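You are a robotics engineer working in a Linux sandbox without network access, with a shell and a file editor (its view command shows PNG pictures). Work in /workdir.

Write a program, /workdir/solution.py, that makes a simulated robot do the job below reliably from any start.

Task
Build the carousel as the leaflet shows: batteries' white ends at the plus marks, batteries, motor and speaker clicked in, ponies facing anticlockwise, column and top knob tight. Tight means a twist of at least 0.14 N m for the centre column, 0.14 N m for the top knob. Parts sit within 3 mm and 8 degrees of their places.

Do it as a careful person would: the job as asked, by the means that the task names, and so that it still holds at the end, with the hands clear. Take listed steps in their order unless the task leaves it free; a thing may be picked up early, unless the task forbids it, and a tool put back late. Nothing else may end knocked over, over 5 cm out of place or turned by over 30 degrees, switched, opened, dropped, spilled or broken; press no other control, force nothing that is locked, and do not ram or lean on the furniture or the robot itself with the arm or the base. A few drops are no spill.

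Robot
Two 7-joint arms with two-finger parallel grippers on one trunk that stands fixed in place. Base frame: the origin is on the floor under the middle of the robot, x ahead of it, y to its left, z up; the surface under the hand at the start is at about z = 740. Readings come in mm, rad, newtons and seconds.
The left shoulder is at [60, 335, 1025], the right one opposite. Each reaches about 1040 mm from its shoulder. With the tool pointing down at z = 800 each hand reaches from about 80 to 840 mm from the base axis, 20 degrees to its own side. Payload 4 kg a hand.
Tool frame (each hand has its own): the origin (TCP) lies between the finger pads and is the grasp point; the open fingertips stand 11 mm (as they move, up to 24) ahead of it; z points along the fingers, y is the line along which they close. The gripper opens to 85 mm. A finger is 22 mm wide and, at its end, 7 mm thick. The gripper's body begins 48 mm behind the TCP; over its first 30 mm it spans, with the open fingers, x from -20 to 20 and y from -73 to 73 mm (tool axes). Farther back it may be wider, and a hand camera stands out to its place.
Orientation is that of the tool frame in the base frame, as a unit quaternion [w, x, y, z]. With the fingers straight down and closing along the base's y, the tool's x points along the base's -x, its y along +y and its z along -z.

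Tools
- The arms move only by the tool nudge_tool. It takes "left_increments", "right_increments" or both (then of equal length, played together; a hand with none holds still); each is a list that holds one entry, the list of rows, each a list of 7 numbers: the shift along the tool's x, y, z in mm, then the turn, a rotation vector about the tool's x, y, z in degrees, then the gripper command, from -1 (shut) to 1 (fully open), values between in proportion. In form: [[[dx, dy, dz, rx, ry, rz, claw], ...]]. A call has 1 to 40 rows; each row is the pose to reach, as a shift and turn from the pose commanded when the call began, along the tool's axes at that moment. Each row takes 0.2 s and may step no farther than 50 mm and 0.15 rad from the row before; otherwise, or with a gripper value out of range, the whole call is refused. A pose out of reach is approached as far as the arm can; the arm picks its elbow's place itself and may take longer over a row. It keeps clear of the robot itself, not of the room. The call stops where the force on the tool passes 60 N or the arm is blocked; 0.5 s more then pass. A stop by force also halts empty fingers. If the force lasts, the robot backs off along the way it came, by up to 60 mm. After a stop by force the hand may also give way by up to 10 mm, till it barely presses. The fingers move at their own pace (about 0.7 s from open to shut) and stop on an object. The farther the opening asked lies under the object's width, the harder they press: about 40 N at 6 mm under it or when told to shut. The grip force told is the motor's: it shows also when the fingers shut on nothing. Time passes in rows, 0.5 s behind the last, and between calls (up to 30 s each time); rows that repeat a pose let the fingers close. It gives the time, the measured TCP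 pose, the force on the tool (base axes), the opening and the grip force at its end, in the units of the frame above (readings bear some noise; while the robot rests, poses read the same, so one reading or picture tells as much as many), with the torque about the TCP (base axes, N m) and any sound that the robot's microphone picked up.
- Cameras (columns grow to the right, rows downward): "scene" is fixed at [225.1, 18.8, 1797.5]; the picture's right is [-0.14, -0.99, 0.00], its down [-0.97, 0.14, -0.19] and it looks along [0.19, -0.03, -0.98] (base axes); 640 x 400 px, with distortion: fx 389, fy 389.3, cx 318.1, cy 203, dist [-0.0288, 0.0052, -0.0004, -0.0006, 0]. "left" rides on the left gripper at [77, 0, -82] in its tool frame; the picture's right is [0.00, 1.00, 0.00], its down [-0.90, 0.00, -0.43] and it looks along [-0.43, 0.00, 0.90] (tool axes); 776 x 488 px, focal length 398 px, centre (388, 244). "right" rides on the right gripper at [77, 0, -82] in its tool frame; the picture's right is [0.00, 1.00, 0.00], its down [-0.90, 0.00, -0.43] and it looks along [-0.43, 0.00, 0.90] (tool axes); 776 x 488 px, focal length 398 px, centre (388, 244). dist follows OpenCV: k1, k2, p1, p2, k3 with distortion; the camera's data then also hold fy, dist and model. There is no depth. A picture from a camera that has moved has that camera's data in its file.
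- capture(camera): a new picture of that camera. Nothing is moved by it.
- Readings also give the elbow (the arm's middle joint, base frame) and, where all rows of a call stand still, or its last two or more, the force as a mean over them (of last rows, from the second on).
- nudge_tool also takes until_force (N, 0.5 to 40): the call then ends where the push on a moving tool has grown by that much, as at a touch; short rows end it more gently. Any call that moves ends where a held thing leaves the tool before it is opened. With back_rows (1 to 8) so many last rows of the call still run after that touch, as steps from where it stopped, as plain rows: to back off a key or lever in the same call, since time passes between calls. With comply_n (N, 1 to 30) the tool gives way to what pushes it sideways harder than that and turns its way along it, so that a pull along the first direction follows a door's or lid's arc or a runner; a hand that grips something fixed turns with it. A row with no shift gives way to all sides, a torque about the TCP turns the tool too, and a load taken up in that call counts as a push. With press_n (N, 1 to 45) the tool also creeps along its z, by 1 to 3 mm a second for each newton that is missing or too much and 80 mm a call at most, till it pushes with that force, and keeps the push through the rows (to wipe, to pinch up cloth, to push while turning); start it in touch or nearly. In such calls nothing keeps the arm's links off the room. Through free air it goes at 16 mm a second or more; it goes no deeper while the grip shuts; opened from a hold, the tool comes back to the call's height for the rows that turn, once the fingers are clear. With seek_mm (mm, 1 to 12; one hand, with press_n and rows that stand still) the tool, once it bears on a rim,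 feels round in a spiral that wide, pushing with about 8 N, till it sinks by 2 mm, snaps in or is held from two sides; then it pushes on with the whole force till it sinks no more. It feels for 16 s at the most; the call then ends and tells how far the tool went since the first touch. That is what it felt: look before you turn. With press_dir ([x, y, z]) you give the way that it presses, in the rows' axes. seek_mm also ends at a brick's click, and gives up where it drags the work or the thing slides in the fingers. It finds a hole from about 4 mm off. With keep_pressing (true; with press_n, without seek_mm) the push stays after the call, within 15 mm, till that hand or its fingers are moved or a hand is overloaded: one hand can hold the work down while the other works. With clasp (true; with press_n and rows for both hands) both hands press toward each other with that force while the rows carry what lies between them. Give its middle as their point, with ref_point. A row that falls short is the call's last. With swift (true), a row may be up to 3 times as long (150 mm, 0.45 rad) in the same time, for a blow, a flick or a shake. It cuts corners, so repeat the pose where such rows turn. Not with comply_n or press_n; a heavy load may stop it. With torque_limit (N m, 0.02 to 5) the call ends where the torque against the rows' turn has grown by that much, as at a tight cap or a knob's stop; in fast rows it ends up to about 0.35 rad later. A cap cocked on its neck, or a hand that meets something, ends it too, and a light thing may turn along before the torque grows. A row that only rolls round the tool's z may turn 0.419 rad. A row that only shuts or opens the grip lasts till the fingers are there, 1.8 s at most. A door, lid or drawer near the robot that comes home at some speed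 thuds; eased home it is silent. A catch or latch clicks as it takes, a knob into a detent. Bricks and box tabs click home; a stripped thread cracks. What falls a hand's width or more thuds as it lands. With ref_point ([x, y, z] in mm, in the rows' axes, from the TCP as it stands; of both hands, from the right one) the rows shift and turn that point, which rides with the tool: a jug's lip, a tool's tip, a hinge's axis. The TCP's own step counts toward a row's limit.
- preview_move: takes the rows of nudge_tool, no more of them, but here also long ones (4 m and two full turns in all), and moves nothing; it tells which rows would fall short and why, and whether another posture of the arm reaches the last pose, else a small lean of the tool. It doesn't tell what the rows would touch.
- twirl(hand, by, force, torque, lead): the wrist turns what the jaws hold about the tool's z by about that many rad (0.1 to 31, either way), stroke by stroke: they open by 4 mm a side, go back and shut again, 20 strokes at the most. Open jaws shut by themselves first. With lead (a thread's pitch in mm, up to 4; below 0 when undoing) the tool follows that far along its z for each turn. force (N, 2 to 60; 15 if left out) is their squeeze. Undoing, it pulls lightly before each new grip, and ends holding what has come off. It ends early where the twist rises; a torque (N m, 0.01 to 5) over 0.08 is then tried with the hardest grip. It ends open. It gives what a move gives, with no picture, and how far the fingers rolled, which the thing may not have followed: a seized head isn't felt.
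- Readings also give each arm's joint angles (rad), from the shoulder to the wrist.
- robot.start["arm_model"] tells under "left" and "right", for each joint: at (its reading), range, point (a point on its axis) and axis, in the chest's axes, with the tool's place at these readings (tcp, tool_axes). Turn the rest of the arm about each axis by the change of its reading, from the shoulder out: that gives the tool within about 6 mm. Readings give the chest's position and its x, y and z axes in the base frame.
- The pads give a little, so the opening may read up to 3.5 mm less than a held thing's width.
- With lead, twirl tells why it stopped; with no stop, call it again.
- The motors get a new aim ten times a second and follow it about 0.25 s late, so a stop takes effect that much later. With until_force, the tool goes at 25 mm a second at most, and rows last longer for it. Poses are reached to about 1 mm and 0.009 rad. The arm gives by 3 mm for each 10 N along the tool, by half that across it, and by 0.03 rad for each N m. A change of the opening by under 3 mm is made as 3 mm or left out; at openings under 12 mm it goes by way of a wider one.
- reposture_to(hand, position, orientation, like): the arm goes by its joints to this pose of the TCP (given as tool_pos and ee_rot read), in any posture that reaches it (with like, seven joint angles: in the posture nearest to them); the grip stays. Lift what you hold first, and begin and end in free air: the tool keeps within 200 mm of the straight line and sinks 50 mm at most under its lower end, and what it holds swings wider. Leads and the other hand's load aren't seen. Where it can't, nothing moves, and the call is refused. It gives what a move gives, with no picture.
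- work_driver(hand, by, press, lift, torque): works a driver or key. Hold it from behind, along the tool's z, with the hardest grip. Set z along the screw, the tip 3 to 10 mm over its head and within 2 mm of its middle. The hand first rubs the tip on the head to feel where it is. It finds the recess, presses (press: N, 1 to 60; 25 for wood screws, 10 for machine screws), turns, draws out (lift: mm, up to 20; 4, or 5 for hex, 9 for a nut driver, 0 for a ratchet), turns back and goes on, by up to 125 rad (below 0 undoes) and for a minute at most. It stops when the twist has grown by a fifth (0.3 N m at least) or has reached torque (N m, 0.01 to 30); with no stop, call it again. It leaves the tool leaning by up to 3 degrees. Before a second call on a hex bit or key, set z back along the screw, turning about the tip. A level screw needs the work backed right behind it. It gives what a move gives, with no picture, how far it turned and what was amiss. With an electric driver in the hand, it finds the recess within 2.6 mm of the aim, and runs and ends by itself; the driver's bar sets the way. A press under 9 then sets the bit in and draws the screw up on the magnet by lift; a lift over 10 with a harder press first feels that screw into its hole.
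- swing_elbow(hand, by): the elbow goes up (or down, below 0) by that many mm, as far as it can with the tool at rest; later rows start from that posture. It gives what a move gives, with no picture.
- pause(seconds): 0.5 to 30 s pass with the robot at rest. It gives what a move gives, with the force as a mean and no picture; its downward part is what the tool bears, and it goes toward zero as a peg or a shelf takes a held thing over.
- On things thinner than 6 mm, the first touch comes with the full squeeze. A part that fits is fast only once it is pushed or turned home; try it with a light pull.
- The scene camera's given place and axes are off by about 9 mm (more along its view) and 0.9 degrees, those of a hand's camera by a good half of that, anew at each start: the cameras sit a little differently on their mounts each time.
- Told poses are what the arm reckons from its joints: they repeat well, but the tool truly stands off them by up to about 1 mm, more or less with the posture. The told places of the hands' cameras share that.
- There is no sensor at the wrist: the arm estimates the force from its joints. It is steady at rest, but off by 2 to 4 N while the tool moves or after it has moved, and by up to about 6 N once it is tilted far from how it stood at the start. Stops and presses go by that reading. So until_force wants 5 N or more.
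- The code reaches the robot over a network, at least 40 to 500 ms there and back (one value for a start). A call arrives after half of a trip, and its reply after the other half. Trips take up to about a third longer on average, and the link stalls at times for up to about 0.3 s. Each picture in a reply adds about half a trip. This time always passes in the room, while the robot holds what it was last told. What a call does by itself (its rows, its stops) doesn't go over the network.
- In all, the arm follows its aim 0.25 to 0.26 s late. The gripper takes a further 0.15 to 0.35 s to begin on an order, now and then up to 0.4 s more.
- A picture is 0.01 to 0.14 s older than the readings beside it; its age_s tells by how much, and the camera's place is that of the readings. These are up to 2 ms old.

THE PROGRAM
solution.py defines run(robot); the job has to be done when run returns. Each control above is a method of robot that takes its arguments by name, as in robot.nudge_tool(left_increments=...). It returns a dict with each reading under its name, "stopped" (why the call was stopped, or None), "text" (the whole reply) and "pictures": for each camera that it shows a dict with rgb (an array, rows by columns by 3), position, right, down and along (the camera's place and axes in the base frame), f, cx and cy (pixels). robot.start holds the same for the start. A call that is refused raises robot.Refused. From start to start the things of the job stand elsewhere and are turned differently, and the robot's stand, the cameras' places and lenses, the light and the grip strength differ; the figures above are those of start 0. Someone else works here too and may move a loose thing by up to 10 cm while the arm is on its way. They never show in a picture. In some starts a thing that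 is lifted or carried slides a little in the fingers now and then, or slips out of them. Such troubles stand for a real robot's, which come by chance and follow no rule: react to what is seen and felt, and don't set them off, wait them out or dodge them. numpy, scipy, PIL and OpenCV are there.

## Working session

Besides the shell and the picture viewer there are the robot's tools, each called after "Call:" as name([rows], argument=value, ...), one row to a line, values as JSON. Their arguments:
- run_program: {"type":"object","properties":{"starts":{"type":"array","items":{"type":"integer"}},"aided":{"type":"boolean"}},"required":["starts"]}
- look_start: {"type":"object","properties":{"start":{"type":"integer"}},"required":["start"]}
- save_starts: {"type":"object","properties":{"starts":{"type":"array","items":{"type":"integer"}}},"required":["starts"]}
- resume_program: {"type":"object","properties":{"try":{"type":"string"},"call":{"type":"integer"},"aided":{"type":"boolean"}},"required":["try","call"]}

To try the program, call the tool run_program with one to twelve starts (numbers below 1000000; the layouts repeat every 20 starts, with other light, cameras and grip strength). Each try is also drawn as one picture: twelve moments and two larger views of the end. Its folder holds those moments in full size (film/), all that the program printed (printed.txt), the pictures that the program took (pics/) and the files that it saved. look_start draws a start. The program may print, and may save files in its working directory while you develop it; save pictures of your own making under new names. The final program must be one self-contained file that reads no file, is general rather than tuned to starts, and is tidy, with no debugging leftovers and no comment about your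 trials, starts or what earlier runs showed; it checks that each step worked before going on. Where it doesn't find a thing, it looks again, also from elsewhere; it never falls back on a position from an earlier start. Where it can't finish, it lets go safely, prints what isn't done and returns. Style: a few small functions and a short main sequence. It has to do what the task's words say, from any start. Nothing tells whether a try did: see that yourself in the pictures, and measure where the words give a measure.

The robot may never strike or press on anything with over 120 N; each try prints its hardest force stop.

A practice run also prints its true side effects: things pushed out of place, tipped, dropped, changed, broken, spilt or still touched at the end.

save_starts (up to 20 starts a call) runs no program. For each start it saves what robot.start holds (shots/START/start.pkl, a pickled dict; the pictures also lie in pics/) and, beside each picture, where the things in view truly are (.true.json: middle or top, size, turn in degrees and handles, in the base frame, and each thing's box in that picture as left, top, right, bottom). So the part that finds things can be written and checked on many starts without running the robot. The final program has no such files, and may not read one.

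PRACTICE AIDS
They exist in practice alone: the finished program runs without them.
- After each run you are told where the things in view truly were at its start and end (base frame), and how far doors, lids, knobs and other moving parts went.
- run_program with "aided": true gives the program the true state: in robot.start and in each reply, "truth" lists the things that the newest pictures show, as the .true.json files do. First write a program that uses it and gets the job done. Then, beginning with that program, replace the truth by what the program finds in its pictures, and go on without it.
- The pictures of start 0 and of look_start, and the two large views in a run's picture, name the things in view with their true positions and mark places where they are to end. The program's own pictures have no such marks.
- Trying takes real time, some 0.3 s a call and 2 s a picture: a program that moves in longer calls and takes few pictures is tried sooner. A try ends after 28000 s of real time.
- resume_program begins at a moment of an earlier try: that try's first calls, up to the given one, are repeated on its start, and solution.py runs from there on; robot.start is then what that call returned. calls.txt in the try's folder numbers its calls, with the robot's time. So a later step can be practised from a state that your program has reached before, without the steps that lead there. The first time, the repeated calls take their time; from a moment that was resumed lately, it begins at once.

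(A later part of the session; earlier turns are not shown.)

```bash
cd /workdir/dev && cat src/a_geom.py src/b_models.py
```

```text
"""Builds the toy carousel with two arms, guided by the hand cameras.

Lengths are in mm, angles in degrees and forces in N. Poses are 4 x 4 matrices in the robot's base frame.
Each part has its origin at the middle of its underside, with z up.
"""
from contextlib import suppress
from copy import copy
from dataclasses import dataclass, field, replace
from functools import cache
from itertools import islice, pairwise, product

import cv2
import numpy as np
from numpy.linalg import inv, norm
from scipy.spatial.transform import Rotation

TABLE = 740.0


class Trouble(Exception):
    """Something did not work out, and may be tried again."""


class Failure(Exception):
    """The job cannot be finished."""


# ---------------------------------------------------------------- poses

def frame(rotation, place=(0, 0, 0)):
    T = np.tile(np.eye(4), np.shape(place)[:-1] + (1, 1))
    T[..., :3, :3], T[..., :3, 3] = rotation.as_matrix(), place
    return T


def pose(x=0.0, y=0.0, z=0.0, yaw=0.0, pitch=0.0, roll=0.0):
    return frame(Rotation.from_euler("ZYX", [yaw, pitch, roll], degrees=True), (x, y, z))


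def lattice(xs, ys, zs):
    """Unturned poses at all these places."""
    return frame(Rotation.identity(), np.stack(np.meshgrid(xs, ys, zs), axis=-1).reshape(-1, 3))


def about(pivot, T):
    """The motion T, turning about a point other than the origin."""
    return pose(*pivot) @ T @ inv(pose(*pivot))


def from_step(step):
    """The pose for a shift and a rotation vector."""
    return frame(Rotation.from_rotvec(step[..., 3:], degrees=True), step[..., :3])


def to_step(T):
    return np.r_[T[:3, 3], Rotation.from_matrix(T[:3, :3]).as_rotvec(degrees=True)]


def apply(T, points):
    return np.asarray(points) @ T[:3, :3].T + T[:3, 3]


def unit(v):
    return v / np.maximum(norm(v, axis=-1, keepdims=True), 1e-9)


def heading(v):
    return np.degrees(np.arctan2(v[1], v[0]))


def yaw_of(T):
    return heading(T[:2, 0])


def tilt_of(T):
    return np.degrees(np.arccos(np.clip(T[2, 2], -1, 1)))


def level(T):
    return pose(*T[:3, 3], yaw_of(T))


def apart(A, B):
    """The level distance between two poses."""
    return norm((A - B)[..., :2, 3], axis=-1)


DOWN = pose(pitch=180)


# ---------------------------------------------------------------- shapes
# A curve is an array of samples: point, tangent, the way it faces (zero: all ways), radius of a rod round it.
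# A solid is the array of the corners of a convex body.

def curve(points, tangents, facing=0.0, radius=0.0):
    zero = np.zeros_like(points, float)
    return np.c_[points, zero + tangents, zero + facing, zero[:, 0] + radius]


def ring(r, z, n=24, face=0, x=0.0, start=0.5):
    """An anticlockwise circle; with face 1 only its near half counts, with -1 only its far half."""
    a = np.radians(start + np.arange(n) * 360 / n)
    out = np.c_[np.cos(a), np.sin(a), 0 * a]
    return curve(out * r + [x, 0, z], np.cross([0, 0, 1], out), out * face)


def line(a, b, n=4, radius=0.0, facing=0.0):
    a, b = np.array(a, float), np.array(b, float)
    return curve(np.linspace(a, b, n + 2)[1:-1], unit(b - a), facing, radius)


def rod(a, b, radius, n=8):
    """Both outlines of a cylinder."""
    return np.vstack([line(a, b, n, radius), line(b, a, n, radius)])


def ball(radius, z, n):
    """The far half of a sphere's outline."""
    return np.c_[ring(0, z, n, -1)[:, :9], np.full(n, radius)]


def polygon(corners, z, face=0, pitch=2.0):
    corners = np.c_[corners, np.full(len(corners), z)]
    return np.vstack([line(a, b, max(1, int(norm(b - a) / pitch) - 1), facing=face * np.cross(unit(b - a), [0, 0, 1]))
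                      for a, b in zip(corners, np.roll(corners, -1, axis=0))])


def oblong(x0, x1, half, z, face=0, pitch=2.0):
    return polygon([(x0, -half), (x1, -half), (x1, half), (x0, half)], z, face, pitch)


def hexagon(flats, z, start=0):
    return polygon(ring(flats / 3 ** 0.5, z, 6, start=start)[:, :2], z, pitch=1.2)


def patch(xs, ys, zs):
    return curve(np.array(list(product(xs, ys, zs)), float), 0.0)


def spine(*heights):
    return patch([0], [0], heights)


def halo(r, height, n=12):
    """Points that are seen just outside an upright drum."""
    return np.vstack([ring(r, 0, n, 1), ring(r, height, n, -1)])


def upper(*curves):
    """Curves that are seen only from above."""
    samples = np.vstack(curves)
    samples[:, 6:9] = (0, 0, 1)
    return samples


def moved(samples, *poses):
    return np.vstack([np.c_[apply(T, samples[:, :3]), samples[:, 3:6] @ T[:3, :3].T,
                            samples[:, 6:9] @ T[:3, :3].T, samples[:, 9:]] for T in poses])


def drum(r, z0, z1):
    n = max(8, int(r / 2))
    return np.vstack([ring(r, z0, n), ring(r, z1, n)])[:, :3]


def block(x0, x1, half, z0, z1):
    return patch((x0, x1), (-half, half), (z0, z1))[:, :3]


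def copies(solid, poses):
    return [apply(T, solid) for T in poses]


# ---------------------------------------------------------------- the kit
# Colours are told against the blue mat: log(red / green), log(blue / green), log(brightness), then their spreads.

COLOURS = {
    "mat": (0.0, -0.01, -0.15, 0.06, 0.05, 0.4),
    "border": (0.14, -0.11, 0.2, 0.03, 0.025, 0.35),
    "other mat": (-0.04, -0.3, -0.2, 0.06, 0.05, 0.3),
    "teal": (-0.95, -0.08, -0.55, 0.42, 0.08, 0.6),
    "sheen": (-0.15, -0.125, -0.05, 0.15, 0.035, 0.5),
    "white": (0.2, -0.2, 0.4, 0.04, 0.035, 0.35),
    "cream": (0.235, -0.3, 0.45, 0.06, 0.05, 0.35),
    "silver": (0.15, -0.14, 0.3, 0.06, 0.05, 0.35),
    "black": (0.16, -0.15, -0.85, 0.08, 0.07, 0.4),
    "dim": (0.03, -0.04, -1.05, 0.08, 0.06, 0.25),
    "slate": (0.06, -0.14, -0.6, 0.08, 0.035, 0.4),
    "grey": (0.19, -0.2, -0.3, 0.05, 0.05, 0.25),
    "red": (1.15, -0.28, -0.3, 0.33, 0.1, 0.5),
    "green": (-0.2, -0.34, -0.6, 0.12, 0.07, 0.25),
    "yellow": (0.44, -1.15, -0.25, 0.1, 0.35, 0.5),
    "sky": (-0.28, -0.08, 0.05, 0.08, 0.05, 0.4),
    "blue": (-0.2, 0.42, -0.35, 0.17, 0.19, 0.5),
    "brown": (0.57, -0.46, -0.5, 0.14, 0.12, 0.5),
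    "dot": (0.8, -0.2, -0.4, 0.24, 0.07, 0.5),
}
TABLE_TOP = "mat|border|other mat"
# How red, green, blue, log(red / green) and log(blue / green) change across an edge.
CHANGES = {
    "any": (0, 0, 0, 0, 0),
    "lighter": (1, 1, 1, 0, 0),
    "darker": (-1, -1, -1, 0, 0),
    "to red": (0, -1, -1, 0, 0),
    "from red": (0, 1, 1, 0, 0),
    "to teal": (-1, 1, 1, 0, 0),
    "from teal": (1, 0, 0, 0, 0),
    "to brown": (0, 0, 0, 1, 0),
    "to green": (0, 0, 0, 0, -1),
    "to yellow": (0, 0, 0, 0, -1),
    "from yellow": (0, 0, 0, 0, 1),
}
SIXTHS = [pose(yaw=60 * k) for k in range(6)]
BAYS = [pose(y=43), pose(y=-43)]
PLUSES = [pose(21, 63, 4.2), pose(21, -63, 4.2)]


@dataclass(eq=False)
class Kind:
    """What a thing looks like. The first three groups of spots hardly depend on how it is turned."""
    name: str
    spots: list
    solids: list
    edges: np.ndarray = None
    period: int = 0
    grid: float = 2.0
    count: int = 1
    width: float = 0.0
    tips: tuple = ()
    grips: tuple = tuple(range(0, 360, 15))
    leeway: int = 0
    spare_grips: tuple = ()
    shank: int = 0
    core: list = None

    @property
    def radius(self):
        return norm(np.vstack(self.solids)[:, :2], axis=1).max()

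    @property
    def height(self):
        return np.vstack(self.solids)[:, 2].max()

    @property
    def squat(self):
        return self.height < self.width


def edges(*groups):
    """Joins curves, each with the change of colour from its outer (right) side to its inner side."""
    return np.vstack([np.c_[samples, np.tile(unit(CHANGES[change]), (len(samples), 1))] for change, samples in groups])


def plus_outline():
    arm = np.vstack([line((2, -2, 0), (8, -2, 0), 3), line((8, -2, 0), (8, 2, 0), 1), line((8, 2, 0), (2, 2, 0), 3)])
    return moved(arm, *[pose(yaw=90 * k) for k in range(4)])


def cell_end(x):
    """The outline of a battery's end: its upper arc if it faces away, else its lower arc."""
    arc = ring(7, 0, 24, start=7.5)
    return moved(upper(arc[arc[:, 0] > 4]), pose(x, 0, 7, pitch=90), pose(x, 0, 7, pitch=-90))


def flanks(*curves):
    """Curves as they are seen from a pony's right side, and their mirror images for its left side."""
    right = np.vstack(curves)
    right[:, 6:9] = (0, -1, 0)
    return np.vstack([right, right * (1, -1, 1, -1, 1, -1, 1, -1, 1, 1)])


BASE = Kind(
    "base",
    [("teal|sheen", ring(40, 10, 7)), ("teal|sheen", np.vstack([ring(76, 4, 24, 1), ring(74, 24, 24, -1)])),
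     ("not teal", halo(84, 26, 24)), ("not teal", moved(patch((-27.4, 27.6), (-3, 3), [18]), *BAYS)),
     ("white|silver", moved(ring(3, 0, 4, start=0), *PLUSES))],
    [drum(80, 0, 4), drum(6, 0, 44), drum(3, 44, 56), drum(16.7, 0, 9) - (50, 0, 0), block(26, 56, 12, 0, 9),
     *copies(block(18, 29, 10, 0, 17), BAYS), *copies(block(-29, -18, 10, 0, 17), BAYS),
     *copies(block(77, 80, 11, 0, 26), [pose(yaw=a) for a in range(0, 360, 15)])],
    edges(("from teal", moved(plus_outline(), *PLUSES)), ("from teal", hexagon(10, 44, 30)),
          ("from teal", moved(np.vstack([oblong(-28.5, -26.3, 6, 19), oblong(26.5, 28.7, 6, 19)]), *BAYS)),
          ("to teal", ring(80, 25.7, 80, -1)), ("darker", ring(77, 25.7, 80)),
          ("lighter", ring(16.7, 9, x=-50)), ("darker", ring(14.55, 9, x=-50))),
    period=360, grid=5, width=10, tips=(0, 0, 31), grips=(30, 90, 150, 210, 270, 330))
BATTERY = Kind(
    "battery",
    [("green", ring(2, 7, 3)), ("green", ring(5, 7, 6)), ("not green", ring(30, 7, 8)),
     ("green", patch((-22, -14), (-3, 3), [12])), ("green", patch([7.5], (-4, 4), [12.5])),
     ("white", patch((12.5, 21), (-3, 3), [13])),
     ("not green", patch((-20, -5), (-12, 12), [7])), ("not white", patch([17], (-12, 12), [7]))],
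    [block(-25, 25, 7, 0, 14)],
    edges(("to green", np.vstack([rod((-26, 0, 7), (11, 0, 7), 7, 12), moved(cell_end(24.8), pose(yaw=180))])),
          ("lighter", np.vstack([rod((10, 0, 7), (24, 0, 7), 7.1, 5), cell_end(23.45)])),
          ("lighter", moved(ring(7, 0, 30, 1), pose(9.75, 0, 7, pitch=90)))),
    period=360, count=2, width=14, tips=(0, 0, 3), grips=(0, 180),
    spare_grips=((-17, 0, 14), (17, 0, 14), (0, 90, 49)))
SPEAKER = Kind(
    "speaker",
    [("black", ring(7.8, 12, 8)), ("silver", ring(2, 13, 4)), ("silver", ring(11.4, 12, 12)),
     ("not black", halo(20, 12))],
    [drum(14, 0, 12)],
    edges(("darker", ring(14, 11.5, 40, -1)), ("darker", ring(13.85, 0, 24, 1)), ("darker", upper(ring(10.6, 11.9, 32))),
          ("lighter", upper(ring(12.5, 11.9, 32), ring(5.1, 11.4, 16)))),
    width=28, tips=(0, 0, 6.5),
    core=[("black", ring(5, 6, 6)), ("not black", ring(21, 6, 12)), ("black|dim", ring(12.5, 1.5, 12)),
          ("not mat", ring(12.5, 10.5, 12)), ("not black|dim", upper(ring(11.4, 12, 12), ring(2, 13, 4))),
          ("black|dim", upper(ring(7.8, 12, 8))), ("not black", np.vstack([ring(16, -2, 12), ring(16, 14, 12)]))])
MOTOR = Kind(
    "motor",
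    [("dot", ring(0.8, 15, 3)), ("not dot", ring(4.8, 15, 8)), ("not red|cream|yellow", ring(7, 15, 8)),
     ("silver", patch((5, 8, 11), (-4, 4), [15])), ("black", patch([-6], (-1, 1), [14.5])),
     ("white|silver", patch((21, 23), [0], [8])), ("not white", patch([22], (-7, 7), [8]))],
    [block(-9, 16.3, 6.8, 0, 15), block(-9, 16.3, 10, 3, 12), block(-11.5, 25, 3, 4, 11)],
    edges(("to red", upper(ring(2.75, 15, 16))), ("lighter", upper(oblong(-2.9, 16.2, 6.8, 15))),
          ("any", moved(upper(oblong(-2.9, 16.2, 6.8, 0)), pose(roll=180))),
          ("lighter", rod((19, 0, 7.5), (25, 0, 7.5), 3, 4))),
    period=360, width=20, tips=(3.75, 0, 6), grips=(0, 180), spare_grips=((-9, 0, 20), (9, 0, 20), (3, 90, 36.5)),
    core=[("white", patch((20.5, 22, 23.5), [0], [7.5])), ("not white", ring(7, 7.5, 8, x=22)),
          ("slate", patch((-7, -5), (-6, 0, 6), (4, 11))), ("silver", patch((3, 8, 13), (-2, 2), (5.5, 9.5))),
          ("not mat|teal|green|black", patch((0, 7, 14), (-5, 5), (3, 12))), ("not silver", patch([-13], (-5, 5), [7.5]))])
GEAR = Kind(
    "crown gear",
    [("black|grey", ring(2, 15, 4)), ("white", ring(20, 5, 12)), ("not white", halo(29, 5, 16)),
     ("white", ring(7.7, 15, 8))],
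    [drum(24.4, 0, 5), drum(9.3, 0, 15)],
    edges(("lighter", ring(24.4, 5, 40, -1)), ("lighter", ring(9.3, 15)), ("darker", hexagon(10.5, 15))),
    period=60, width=18.6, tips=(0, 0, 7))
TURNTABLE = Kind(
    "turntable",
    [("cream", ring(32, 4, 7)), ("cream", ring(66, 4, 17)), ("not cream", halo(76, 4, 24)),
     ("red", ring(72.5, 4, 24)), ("red", moved(patch([54], (-6.5, 6.5), [11]), *SIXTHS)),
     ("cream", moved(patch([54], (-17, 17), [6]), *SIXTHS))],
    [drum(75, 0, 4.2), drum(13, 0, 16), *copies(block(48, 60, 8, 0, 14), SIXTHS)],
    edges(("to brown", np.vstack([ring(75, 4.2, 80, -1), ring(75, 0, 80, 1)])), ("from red", ring(70, 4.2, 80)),
          ("darker", hexagon(10.5, 16)), ("lighter", ring(13, 16)),
          ("to red", moved(np.vstack([oblong(48.1, 59.9, 7.9, 14, -1, 3), oblong(48.1, 59.9, 7.9, 4.2, 1, 3)]), *SIXTHS))),
    period=60, grid=4, width=26, tips=(0, 0, 7))
COLUMN = Kind(
    "centre column",
    [("sky|teal", np.vstack([ring(8, z, 6, 1) for z in (25, 45)])), ("yellow", ring(8, 86, 8)),
     ("not yellow", ring(15, 88, 12, -1)), ("not yellow", spine(95, 110)),
     ("not mat", ring(9, 5, 8, 1))],
    [drum(11, 0, 87), drum(3, 87, 123)],
    edges(("to yellow", np.vstack([ring(11, 87, 32, -1), ring(11, 81, 32, 1), ring(11, 0, 32, 1)])),
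          ("from yellow", ring(10, 14, 24, 1)), ("to teal", rod((0, 0, 14), (0, 0, 76), 10, 12)),
          ("any", rod((0, 0, 90), (0, 0, 122), 2.9, 6))),
    width=21, tips=(0, 0, 62), shank=45,
    core=[("yellow", spine(5)), ("sky|teal", spine(25, 45, 65)), ("yellow", ring(7, 85, 6)), ("yellow", ring(7, 3, 6)),
          ("sky|teal", np.vstack([ring(7, 25, 6), ring(7, 65, 6)]))])
PONY = Kind(
    "pony",
    [("yellow", spine(68, 75, 82)), ("blue|yellow", ring(3.7, 49, 8)), ("not yellow", ring(7, 86, 8, -1)),
     ("white", patch((-13, -9), (-3, 3), [47])), ("white", patch((16, 21), (-3, 3), [56])),
     ("brown", patch([-20], [0], [44]))],
    [block(-5, 5, 3, 0, 12), block(-24, 21, 6, 22, 50), block(6, 25, 6, 45, 66), drum(2.5, 12, 84)],
    edges(("to yellow", np.vstack([ring(2.5, 84, 12, -1), rod((0, 0, 50), (0, 0, 85), 2.5), oblong(-5, 5, 3, 0, 1, 0.8)])),
          ("to yellow", flanks(line((5, -3, 0), (5, -1, 12)), line((-5, -1, 12), (-5, -3, 0)))),
          ("darker", np.vstack([line((4.2, -6, 49), (4.2, 6, 49)), line((-5.35, 6, 49), (-5.35, -6, 49))])),
          ("darker", flanks(line((-5, -6, 40.9), (4, -6, 40.9), 5), moved(ring(0.6, 56.5, 8), pose(16, -6)))),
          ("lighter", flanks(line((-5, 4.15, 47.1), (-17, 4.15, 47.1), 6, 2))),
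          ("to brown", flanks(line((-17, 2, 46.7), (-22, 2, 45), 5), line((-22.3, 2, 44), (-22.3, -2, 44), 3),
                              line((-22.7, -2, 34.8), (-20.3, -2, 34.8), 3)))),
    period=360, count=6, width=5, tips=(0, 0, 68), grips=(90, 270), leeway=45,
    core=[("yellow", spine(6)), ("yellow", spine(14, 20)), ("yellow", spine(66, 74, 82)),
          ("yellow", patch((-3.5, 3.5), [0], (2, 9))), ("not yellow", spine(-5, 38, 44, 89)),
          ("white|grey", np.vstack([patch((-12, 10), [0], (32, 41)), patch((15, 21), [0], [54])])),
          ("blue", patch([0], (-5, 5), [46])), ("brown", np.vstack([patch([-21], [0], (38, 44)), patch([8], [0], [56])]))])
CANOPY = Kind(
    "canopy",
    [("red", ring(8, 40, 6)), ("not mat", ring(68, 11, 16)), ("not red", halo(81, 10, 24)),
     ("red", moved(patch((35, 65), (-6, 6), [17]), *[pose(yaw=15) @ T for T in SIXTHS])),
     ("cream", moved(patch((35, 65), (-6, 6), [17]), *[pose(yaw=45) @ T for T in SIXTHS]))],
    [drum(75, 0, 18), drum(50, 10, 28), drum(12, 28, 40)],
    edges(("any", np.vstack([ring(12, 40), ring(75, 10, 60, -1, start=3), ring(75, 0, 60, 1, start=3)])),
          ("darker", ring(3.4, 40, 12)),
          ("to red", moved(line((16, 0, 26.9), (76, 0, 9.7), 9), *SIXTHS)),
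          ("from red", moved(line((16, 0, 26.9), (76, 0, 9.7), 9), *[pose(yaw=30) @ T for T in SIXTHS]))),
    period=60, grid=4, width=24, tips=(0, 0, 30))
COLLAR = Kind(
    "collar",
    [("cream", ring(6.8, 8, 8)), ("not cream", halo(14, 8)), ("not cream", ring(1, 8, 3))],
    [drum(10, 0, 8)],
    edges(("any", np.vstack([ring(9.9, 8, 40), ring(9.9, 0, 40, 1), ring(3.5, 8, 16)]))),
    width=20, tips=(0, 0, 2),
    core=[("cream", ring(3, 4, 6)), ("not cream", ring(16, 4, 12)),
          ("cream", np.vstack([ring(8.5, 1, 12), ring(8.5, 7, 12)])),
          ("not cream", np.vstack([ring(12.5, -2, 12), ring(12.5, 10, 12)]))])
KNOB = Kind(
    "top knob",
    [("yellow", ring(8.5, 10, 8)), ("not yellow", halo(16, 22)), ("yellow", spine(22, 26)),
     *[("yellow", ring(1, z, 3)) for z in (9, 13, 17)]],
    [drum(11, 0, 13), drum(9, 13, 30)],
    edges(("to yellow", np.vstack([ring(10.9, 0, 40, 1), rod((0, 0, 0), (0, 0, 13), 11.1, 5)])),
          ("to yellow", np.vstack([ball(9.4, 16.3, 24), ball(1, 29.2, 8)]))),
    width=22, tips=(0, 0, 3),
    core=[("yellow", ring(3, 11, 3)), ("yellow", ring(9.5, 1, 12)), ("yellow", spine(24, 28)),
          ("not yellow", np.vstack([ring(10, 28, 8), spine(-4, -7)]))])
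CELL_REST = Kind(
    "cell rest",
    [("black", ring(12, 4, 5)), ("black", ring(27, 4, 12)), ("not black", ring(53, 2, 16)),
     ("black", oblong(-31, 31, 26, 4, pitch=10)), ("not black", oblong(-41, 41, 36, 2, pitch=12))],
    [block(-36, 36, 31, 0, 4), *[drum(2, 0, 10) + (x, y, 0) for x in (-29, -11, 11, 29) for y in (-22, 22)]],
    period=180, grid=5)
PONY_STAND = Kind(
    "pony stand",
    [("black|white", ring(15, 5, 5)), ("black|white", ring(34, 5, 12)), ("not black", ring(108, 2, 16)),
     ("black", oblong(-86, 86, 35, 5, pitch=12)), ("not black", oblong(-99, 99, 47, 2, pitch=12))],
    [block(-92, 92, 40, 0, 5), *[block(-8, 8, 6, 0, 14) + (x, y, 0) for x in (-66, 0, 66) for y in (-25, 25)]],
    period=180, grid=6)
LEAFLET = Kind(
    "leaflet",
    [("white", patch([3], [0], [5])), ("mat", patch([-9], [0], [0])), ("not mat", patch((10, 20, 30), [0], [30])),
     ("white", line((3, -215, 5), (3, 215, 5), 24)), ("not white", line((-8, -215, 0), (-8, 215, 0), 24)),
     ("not mat", patch([10], (-200, 200), [20])), ("not white", patch([3], (-222, 222), [5]))],
    [block(x, 270 - x, 212, 0, 2 * x + 30) for x in range(0, 135, 15)], period=360, grid=6)
PARTS = [BASE, TURNTABLE, CANOPY, PONY, COLUMN, GEAR, BATTERY, SPEAKER, KNOB, COLLAR, MOTOR]
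FIXTURES = [LEAFLET, CELL_REST, PONY_STAND]
# Turns that a part's colours do not tell apart.
LOOKALIKES = {GEAR: [pose(yaw=a) for a in (0, 20, 40)],
              MOTOR: [about((0, 0, 7.5), pose(roll=a)) for a in range(0, 360, 24)]}


@dataclass(eq=False)
class Step:
    """A part's seat, told against the part in sight below it (the anchor), and how far above it the way is free."""
    kind: Kind
    anchor: Kind
    seat: np.ndarray
    entry: float
    slack: float
    fastening: str = ""


STEPS = [
    *[Step(BATTERY, BASE, bay @ pose(z=7.8), 15, 5.5, "click") for bay in BAYS],
    Step(SPEAKER, BASE, pose(-50, 0, 4), 9, 3.3, "click"),
    Step(MOTOR, BASE, pose(43.75, 0, 4, yaw=180), 12, 4.5, "click"),
    Step(GEAR, BASE, pose(z=15, yaw=30), 45, 6),
    Step(TURNTABLE, BASE, pose(z=30, yaw=30), 30, 6),
    Step(COLUMN, TURNTABLE, pose(z=16), 14, 7, "screw"),
    *[Step(PONY, TURNTABLE, socket @ pose(54, 0, 4, yaw=90), 14, 5) for socket in SIXTHS],
    Step(CANOPY, TURNTABLE, pose(z=82, yaw=30), 44, 5),
    Step(COLLAR, CANOPY, pose(z=40), 22, 5),
    Step(KNOB, CANOPY, pose(z=48), 14, 7.5, "screw"),
]
```

```bash
cd /workdir/dev && cat src/c_vision.py src/d_arm.py
```

```text
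# ---------------------------------------------------------------- seeing

def colour_features(rgb):
    logs = np.log(rgb + 8)
    return np.dstack([logs[..., 0] - logs[..., 1], logs[..., 2] - logs[..., 1], logs.mean(axis=2)])


def mat_colour(views):
    """The commonest colour in the middle of the table."""
    points, samples = patch(range(440, 720, 16), range(-300, 301, 16), [TABLE])[:, :3], []
    for view in views:
        cells = view.cells(view.project(points))
        samples.extend(view.features[cells][view.clear[cells] > 0])
    samples = np.array(samples)
    alike = norm(samples[::5, None, :2] - samples[:, :2], axis=-1) < 0.06
    return np.median(samples[alike[alike.sum(1).argmax()]], axis=0)


def finger_solids(opening):
    """The pads and the links behind them, in the tool's frame."""
    y, tip = opening / 2, 24.2 - max(0.0, opening - 25) ** 2 / 280
    pad = patch((-11, 0, 11), (y, y + 7), (tip, tip - 38))[:, :3]
    back = patch((-8, 8), [y + 12.5], (tip - 6, tip - 38))[:, :3]
    corners = [(y, tip - 37), (y + 14, tip - 37), (y + 25, tip - 41), (y + 31, tip - 46),
               (48 + 0.6 * y, -42), (64 + 0.3 * y, -62), (5, -62)]
    links = [(x, *yz) for x in (-16, -8, 0, 8, 16) for yz in corners]
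    return [np.array(solid) * (1, side, 1) for solid in (np.vstack([pad, back]), links) for side in (1, -1)]


class View:
    """A picture of a hand camera. The camera's told place is steadier than the tool's, so it gives that too."""

    def __init__(self, arm, picture):
        axes = np.array([picture["right"], picture["down"], picture["along"]]).T
        self.arm, self.focal = arm, picture["f"]
        self.told = frame(Rotation.from_matrix(axes), picture["position"])
        arm.brackets.append(to_step(inv(arm.tool) @ self.told))
        self.tool = self.told @ inv(from_step(np.mean(arm.brackets, axis=0)))
        self.rgb = cv2.GaussianBlur(picture["rgb"].astype(np.float32), (0, 0), 0.6)
        self.features = colour_features(self.rgb)
        self.glare = np.clip((self.rgb[..., :2].min(-1) - 238) / 10, 0, 1)
        self.size = np.array(self.rgb.shape[1::-1])
        self.clear = np.zeros(self.rgb.shape[:2], np.uint8)
        self.clear[4:-4, 4:-4] = 1
        self.hide(finger_solids(arm.width), self.tool)

    @property
    def camera(self):
        return self.told @ self.arm.mount

    def project(self, points):
        q = apply(inv(self.camera), points)
        return q[..., :2] / np.maximum(q[..., 2:], 5.0) * self.focal + (self.size - 1) / 2

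    def hide(self, solids, T):
        for solid in solids:
            hull = cv2.convexHull(self.project(apply(T, solid)).round().astype(np.int32))
            cv2.fillConvexPoly(self.clear, hull, 0)
            cv2.polylines(self.clear, [hull], True, 0, 4)

    def behind(self, things):
        """The same picture, leaving out what these things cover."""
        view = copy(self)
        view.clear = self.clear.copy()
        for thing in things:
            view.hide(thing.kind.solids, thing.pose)
        return view

    def cells(self, pixels):
        column, row = np.moveaxis(np.clip(pixels + 0.5, 0, self.size - 1).astype(int), -1, 0)
        return row, column

    def faces(self, points, facing):
        return (unit(self.camera[:3, 3] - points) * facing).sum(-1) >= 0.03 * norm(facing, axis=-1)

    def match(self, colour, cells, clipped=0.9):
        """How well these pixels match the colour, from 0 to 1. Clipped pixels may be of any light colour."""
        if colour.startswith("not "):
            return 1 - self.match(colour[4:], cells, 0.5)
        if "|" in colour:
            return np.max([self.match(one, cells, clipped) for one in colour.split("|")], axis=0)
        mean, spread = np.float32(COLOURS[colour]).reshape(2, 3)
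        distance = ((self.features[cells] - (self.arm.mat + mean)) / spread) ** 2 @ np.ones(3, np.float32)
        match = 1 / (1 + (distance / 3) ** 3)
        return match + (clipped - match) * self.glare[cells] if mean[2] > 0.1 else match


def spot_match(views, colour, spots, poses):
    """How well one group of spots matches at each pose, and which share of it is in sight."""
    def turned(vectors):
        return np.tensordot(poses[:, :3, :3], vectors, (2, 1)).swapaxes(1, 2)

    places = poses[:, None, :3, 3]
    points, match, seen, due = turned(spots[:, :3]) + places, 0, 0, 0
    for view in views:
        counts = view.faces(places, turned(spots[:, 6:9])) if spots[:, 6:9].any() else np.ones(points.shape[:2])
        cells = view.cells(view.project(points))
        clear = view.clear[cells] * counts
        match, seen, due = match + (view.match(colour, cells) * clear).sum(1), seen + clear.sum(1), due + counts.sum(1)
    return (match + 0.05) / (seen + 0.1), (seen + 0.01) / (due + 0.01)


def rate(views, spots, poses, floor=0.0):
    """Scores poses from 0 to 1, dropping those at which a group of spots matches under the floor."""
    total, sight = np.zeros(len(poses)), np.zeros(len(poses))
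    for colour, group in spots:
        match, seen = spot_match(views, colour, group, poses)
        keep = match >= floor
        poses, total, sight = poses[keep], (total + np.log(match))[keep], (sight + seen)[keep]
    return poses, np.exp(total / len(spots) ** 0.5) * np.minimum(1, 0.2 + sight / len(spots))


def likeness(view, kind, T):
    return rate([view], kind.spots, T[None])[1][0]


def varied(poses, motions):
    """Each pose with each of the motions."""
    return (poses[:, None] @ motions).reshape(-1, 4, 4)


def best_of(views, spots, poses, motions, floor, number, wanted=None):
    """The best-scoring variations of the poses, best first, and their scores. They are rated batch by batch."""
    best, top = np.zeros((0, 4, 4)), np.zeros(0)
    for batch in np.array_split(poses, 1 + len(poses) * len(motions) // 20000):
        batch = varied(batch, motions)
        batch, scores = rate(views, spots, batch[wanted(batch)] if wanted else batch, floor)
        order = np.argsort(-np.r_[top, scores])[:number]
        best, top = np.r_[best, batch][order], np.r_[top, scores][order]
    return best, top


def polish(view, kind, T):
    """The middle of the best-scoring poses near this one."""
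    for scale in (1.0, 0.5, 0.25):
        shifts = np.arange(-2, 3) * scale * kind.grid / 2
        turns = np.degrees(shifts / kind.radius) * 1.5 if kind.period else [0]
        steps = np.array(list(product(shifts, shifts, [0], [0], [0], turns)))
        _, scores = rate([view], kind.spots, T @ from_step(steps))
        T = T @ from_step(np.average(steps, axis=0, weights=np.exp(40 * (scores - scores.max()))))
    return scores.max(), T


def on_table(view, kind, T):
    """A factor that favours hits with the table top around them."""
    match, _ = spot_match([view], TABLE_TOP, ring(kind.radius + 10, 0), T[None])
    return 1.0 if kind is PONY else 0.6 + 0.4 * min(1.0, match[0] / 0.7)


def detect(view, kind, centre, span, z=TABLE):
    """The likeliest upright poses of a kind within a square round the centre, best first, each with its score."""
    def in_sight(poses):
        return view.clear[view.cells(view.project(poses[:, :3, 3] + kind.spots[0][1][:, :3].mean(0)))] > 0

    steps = np.arange(-span, span + 1, kind.grid)
    row, across = lattice(centre[0] + steps, centre[1], z), lattice(0, steps, 0)
    poses, _ = best_of([view], kind.spots[:3], row, across, 0.25, 3000, in_sight)
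    turns = [pose(yaw=a) for a in np.arange(0, kind.period or 1, min(15, 1.5 * np.degrees(kind.grid / kind.radius)))]
    poses, scores = best_of([view], kind.spots[3:] + kind.spots[:3], poses, turns, 0.1, 3000)
    found = []
    while len(poses) and len(found) < kind.count + 2 and scores[0] > 0.1:
        found.append(polish(view, kind, poses[0]))
        others = apart(poses, poses[0]) > 0.55 * kind.radius + 4
        poses, scores = poses[others], scores[others]
    return sorted(found, key=lambda hit: -hit[0])


def detect_fallen(views, kind, topples, centre, span, rivals):
    """Likely poses of a part that is none of its rivals: at any height and, if it topples, any way up."""
    def is_new(poses):
        middles = [apply(rival, middle) for rival in rivals] + [np.zeros(3)]
        return norm((poses @ np.r_[middle, 1])[:, None, :3] - middles, axis=-1).min(1) > 14

    random, spots = np.random.default_rng(0), kind.core if topples else kind.spots
    pivot, middle = spots[0][1][:, :3].mean(0), (0, 0, kind.height / 2)
    steps = np.arange(-span, span + 1, max(3, kind.grid))
    row, across = lattice(centre[0] + steps, centre[1], TABLE) @ pose(*-pivot), lattice(0, steps, range(2, 90, 3))
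    poses, _ = best_of(views, spots[:1 + kind.squat if topples else 3], row, across, 0.4, 2000)
    turns = Rotation.from_quat(random.normal(size=(600 if topples else 60, 4)) * (topples, topples, 1, 1))
    motions = about(pivot, frame(turns, np.zeros((len(turns), 3))))
    for scale in np.geomspace(1.5, 0.15, 12):
        poses, _ = best_of(views, spots[1:] + spots[:1], poses, motions, 0.03, 200, is_new)
        motions = about(middle, from_step(random.normal(size=(100, 6)) * (1, 1, 1.5, 3 * topples, 3 * topples, 20) * scale))
    flip = about(np.vstack([group for _, group in spots])[:, :3].mean(0), pose(pitch=180))
    return varied(poses[:1], [np.eye(4), flip][:1 + topples])


def outline(view, samples):
    """Where edge samples lie in the picture, and their outward normals there."""
    points, tangents = samples[:, :3], samples[:, 3:6]
    points = points + unit(np.cross(tangents, view.camera[:3, 3] - points)) * samples[:, 9:10]
    pixels = view.project(points)
    along = unit(view.project(points + 0.1 * tangents) - pixels)
    return pixels, np.c_[-along[:, 1], along[:, 0]]


def find_edges(view, samples, reach):
    """The picture's edges near the samples: their pixels, normals and strengths, and which are in sight."""
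    pixels, normals = outline(view, samples)
    steps = np.arange(-reach - 1, reach + 1.01, 0.5)
    across = pixels[:, None] + normals[:, None] * steps[:, None]
    along = normals[:, None, ::-1] * (1, -1)
    profile = sum(cv2.remap(view.rgb, np.float32(across + k * along), None, cv2.INTER_CUBIC,
                            borderMode=cv2.BORDER_REPLICATE) for k in (-1, 0, 1)) / 3
    profile = np.dstack([profile / np.exp(view.arm.mat[2]), colour_features(np.maximum(profile, 0))[..., :2]])
    light, hue = np.split(profile[:, :-2] - profile[:, 2:], [3], axis=-1)
    wanted_light, wanted_hue = np.split(samples[:, None, 10:], [3], axis=-1)
    change = np.where(wanted_light.any(-1), (light * wanted_light).sum(-1), norm(light, axis=-1))
    change *= np.where(wanted_hue.any(-1), np.clip((hue * wanted_hue).sum(-1) / 0.07, 0, 1), 1)
    before, here, after = change[:, :-2], change[:, 1:-1], change[:, 2:]
    peaks = np.where((here >= before) & (here > after), here * np.exp(-(steps[2:-2] / reach) ** 2), 0)
    best = np.arange(len(samples)), peaks.argmax(1)
    offsets = steps[2:-2][best[1]] + np.clip((before - after) / np.minimum(before - 2 * here + after, -1e-6), -1, 1)[best] / 4
    in_sight = (view.clear[view.cells(pixels)] > 0) & view.faces(samples[:, :3], samples[:, 6:9])
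    strength = np.clip(peaks[best] * 25 - 0.4, 0, 1)
    return pixels + normals * offsets[:, None], normals, strength * in_sight, in_sight


def solve(model, spreads, farthest):
    """Fits numbers with these expected spreads so that the model's edges meet those in the pictures.

    model(numbers) gives pairs of a view and edge samples. Returns the numbers and the share of edges that are met.
    """
    spreads = np.array(spreads, float)
    numbers, free = np.zeros(len(spreads)), spreads > 0
    for reach in [pixels for pixels in (24, 14, 8, 5, 3, 2, 1.5) if pixels <= farthest]:
        found = [find_edges(view, samples, reach) for view, samples in model(numbers)]
        strength = np.concatenate([f[2] for f in found])

        def misses(trial):
            return np.concatenate([((outline(view, samples)[0] - f[0]) * f[1]).sum(1)
                                   for (view, samples), f in zip(model(trial), found)])

        miss = left = misses(numbers)
        slopes = np.array([(misses(numbers + 0.01 * e) - miss) / 0.01 for e in np.eye(len(spreads))[free]])
        for scale in np.linspace(reach, reach / 4, 8):
            weighted = slopes * strength / (1 + (left / scale) ** 2)
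            step = -np.linalg.solve(weighted @ slopes.T + np.diag(spreads[free] ** -2),
                                    weighted @ miss + numbers[free] / spreads[free] ** 2)
            left = miss + step @ slopes
        numbers[free] += step
    model(numbers)
    return numbers, (strength / (1 + left ** 4)).sum() / (sum(f[3].sum() for f in found) + 3)


def refine(views, kind, T, spreads=(20, 20, 0, 0, 0, 30), reach=8, axes=None):
    """The pose near T at which the kind's edges fit best, and the share of them that are met.

    The spreads are those of shifts along the axes and of turns about them; these are the thing's own unless given.
    """
    def varied_by(step):
        return T @ from_step(step) if axes is None else axes @ from_step(step) @ inv(axes) @ T

    spreads = np.array(spreads) * (1, 1, 1, 1, 1, kind.period > 0)
    step, share = solve(lambda s: [(view, moved(kind.edges, varied_by(s))) for view in views], spreads, reach)
    return varied_by(step), share


def dot_side(views, T):
    """The motor's two flat sides look alike but for the dot. Gives the pose, this or its upturned twin, that agrees."""
    up, down = sorted((T, T @ pose(z=MOTOR.height, roll=180)), key=tilt_of)
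    return up if spot_match(views, "dot|red", upper(ring(1, MOTOR.height, 6)), up[None])[0][0] > 0.08 else down


# ---------------------------------------------------------------- the arms

TIP = 24.2
WRIST = 310.0
REACH = 722.0
MAX_ROLL = 150.0
MAX_ACROSS = 340.0
EASY_POSTURE = np.radians([-22, 11, 17, 96, -3, 72, 4])


@cache
def hand_points(opening):
    """Points on the fingers, the gripper's body, its camera and the wrist, in the tool's frame."""
    body = [patch((-55, -38, 38, 64, 82, 100), (-21, 0, 21), [-83]), ring(40, -85, 12), ring(55, -170, 12)]
    return np.vstack(finger_solids(opening) + [np.vstack(body)[:, :3]])


class Arm:
    """One arm. Its aim is the pose last commanded, from which the rows of a move count."""

    def __init__(self, robot, side):
        self.robot, self.side = robot, side
        self.sign = 1 if side == "left" else -1
        self.shoulder = np.add(robot.start["chest position"], robot.start["arm_model"][side]["point"][1])
        self.brackets, self.mount, self.mat = [], np.eye(4), None
        self.load, self.hold, self.span = None, None, 0.0
        self.reply, self.clicked = robot.start, False
        self.aim, self.opening = self.tool, 85.0

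    def reading(self, name):
        return np.array(self.reply[f"{self.side}_{name}"], float)

    @property
    def tool(self):
        return frame(Rotation.from_quat(np.roll(self.reading("ee_rot"), -1)), self.reading("tool_pos"))

    @property
    def width(self):
        return float(self.reading("grip_width"))

    @property
    def winding(self):
        """How far the shoulder, upper arm or forearm is turned from the easy posture."""
        return np.degrees(abs(self.reading("joint angles") - EASY_POSTURE)[:5:2].max())

    def stretch(self, T):
        return norm(apply(T, (0, 0, -WRIST)) - self.shoulder)

    def within_reach(self, T, pivot=0.0):
        """The pose, leaned about a point on the tool's axis as far as is needed to reach it."""
        axis = unit(np.cross(T[:3, 3] - self.shoulder, (0, 0, 1))) @ T[:3, :3]
        for _ in range(80):
            if self.stretch(T) > REACH + 2:
                T = T @ from_step(np.r_[0, 0, pivot, axis / 2]) @ pose(z=-pivot)
        return T

    def split(self, T):
        """A pose as place, lean and roll; the roll is zero in the middle of the wrist's range."""
        turn = Rotation.from_matrix((T @ DOWN)[:3, :3])
        yaw = 2 * heading(turn.as_quat()[[3, 2]])
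        lean = (turn * Rotation.from_euler("z", -yaw, degrees=True)).as_rotvec(degrees=True)
        return np.r_[T[:3, 3], lean[:2], (yaw - heading(T[:3, 3] - self.shoulder)) % 360 - 180]

    def join(self, v):
        return from_step(np.r_[v[:5], 0]) @ pose(yaw=v[5] + 180 + heading(v[:3] - self.shoulder)) @ DOWN

    def path(self, start, goal, stride=40.0):
        """Poses from start to goal, a row apart, that keep the wrist within its range."""
        a, b = self.split(start), self.split(goal)
        wrist = -self.sign * np.degrees(self.reading("joint angles")[6])
        for end in (a, b):
            if abs(end[5]) > MAX_ROLL + 10:
                end[5] += 360 * round((wrist - end[5]) / 360)
        count = int(max(norm((b - a)[:3]) / stride, norm((b - a)[3:]) / 8)) + 1
        while True:
            poses = [self.join(v) for v in np.linspace(a, b, count + 1)]
            poses = [start] + [self.within_reach(T) for T in poses[1:-1]] + [goal]
            if all(norm(to_step(inv(p) @ q)[3:]) < 8.4 for p, q in pairwise(poses)):
                return poses[1:]
            if count > 300:
                raise Trouble("a pose is out of reach")
            count += 1 + count // 8

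    def unload(self):
        """Notes that the held thing stays where it is now, and returns it."""
        thing, self.load = self.load, None
        thing.pose = self.tool @ self.hold
        return thing

    def follow(self, poses, **options):
        """Plays the poses as rows. Tells whether a wanted force or torque stop came."""
        for k in range(0, len(poses), 40):
            part = poses[k:k + 40]
            rows = [[*to_step(inv(self.aim) @ T).tolist(), self.opening / 42.5 - 1] for T in part]
            try:
                self.reply = self.robot.nudge_tool(**{f"{self.side}_increments": [rows]}, **options)
            except self.robot.Refused as refusal:
                raise Trouble(f"a move was refused: {refusal}") from refusal
            self.clicked |= "snap" in self.reply["text"]
            stop = self.reply["stopped"]
            if any(T is not self.aim for T in part):
                self.aim = part[-1] if options and not stop else self.tool
            if self.load and self.width < 0.4 * self.span:
                raise Trouble(f"the {self.unload().kind.name} slipped out of the fingers")
            if stop and not options:
                raise Trouble(f"the arm was stopped: {stop}")
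            if stop:
                return True
            if not options and norm(to_step(inv(part[-1]) @ self.tool)) > 10:
                raise Trouble("the arm fell short of its goal")
        return False

    def slide(self, goal, stride=20.0, settle=0, **options):
        return self.follow(self.path(self.aim, goal, stride) + [goal] * settle, **options)

    def rise(self, by, stride=12.0):
        self.slide(self.within_reach(pose(z=by) @ self.aim), stride)

    def sink(self, goal, force, stride=3.0):
        """Goes down toward the goal till the push has grown by the force, and eases off."""
        if not self.slide(goal, stride, until_force=force):
            self.slide(self.tool)

    def set_fingers(self, opening):
        self.opening = float(opening)
        self.follow([self.aim])

    def unwind(self):
        """Takes the easiest posture that leaves the tool as it stands."""
        with suppress(self.robot.Refused):
            self.reply = self.robot.reposture_to(hand=self.side, position=self.reading("tool_pos").tolist(),
                                                 orientation=self.reading("ee_rot").tolist(),
                                                 like=EASY_POSTURE.tolist())
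            self.aim = self.tool

    def look(self):
        return View(self, self.robot.capture(camera=self.side)["pictures"][self.side])
```

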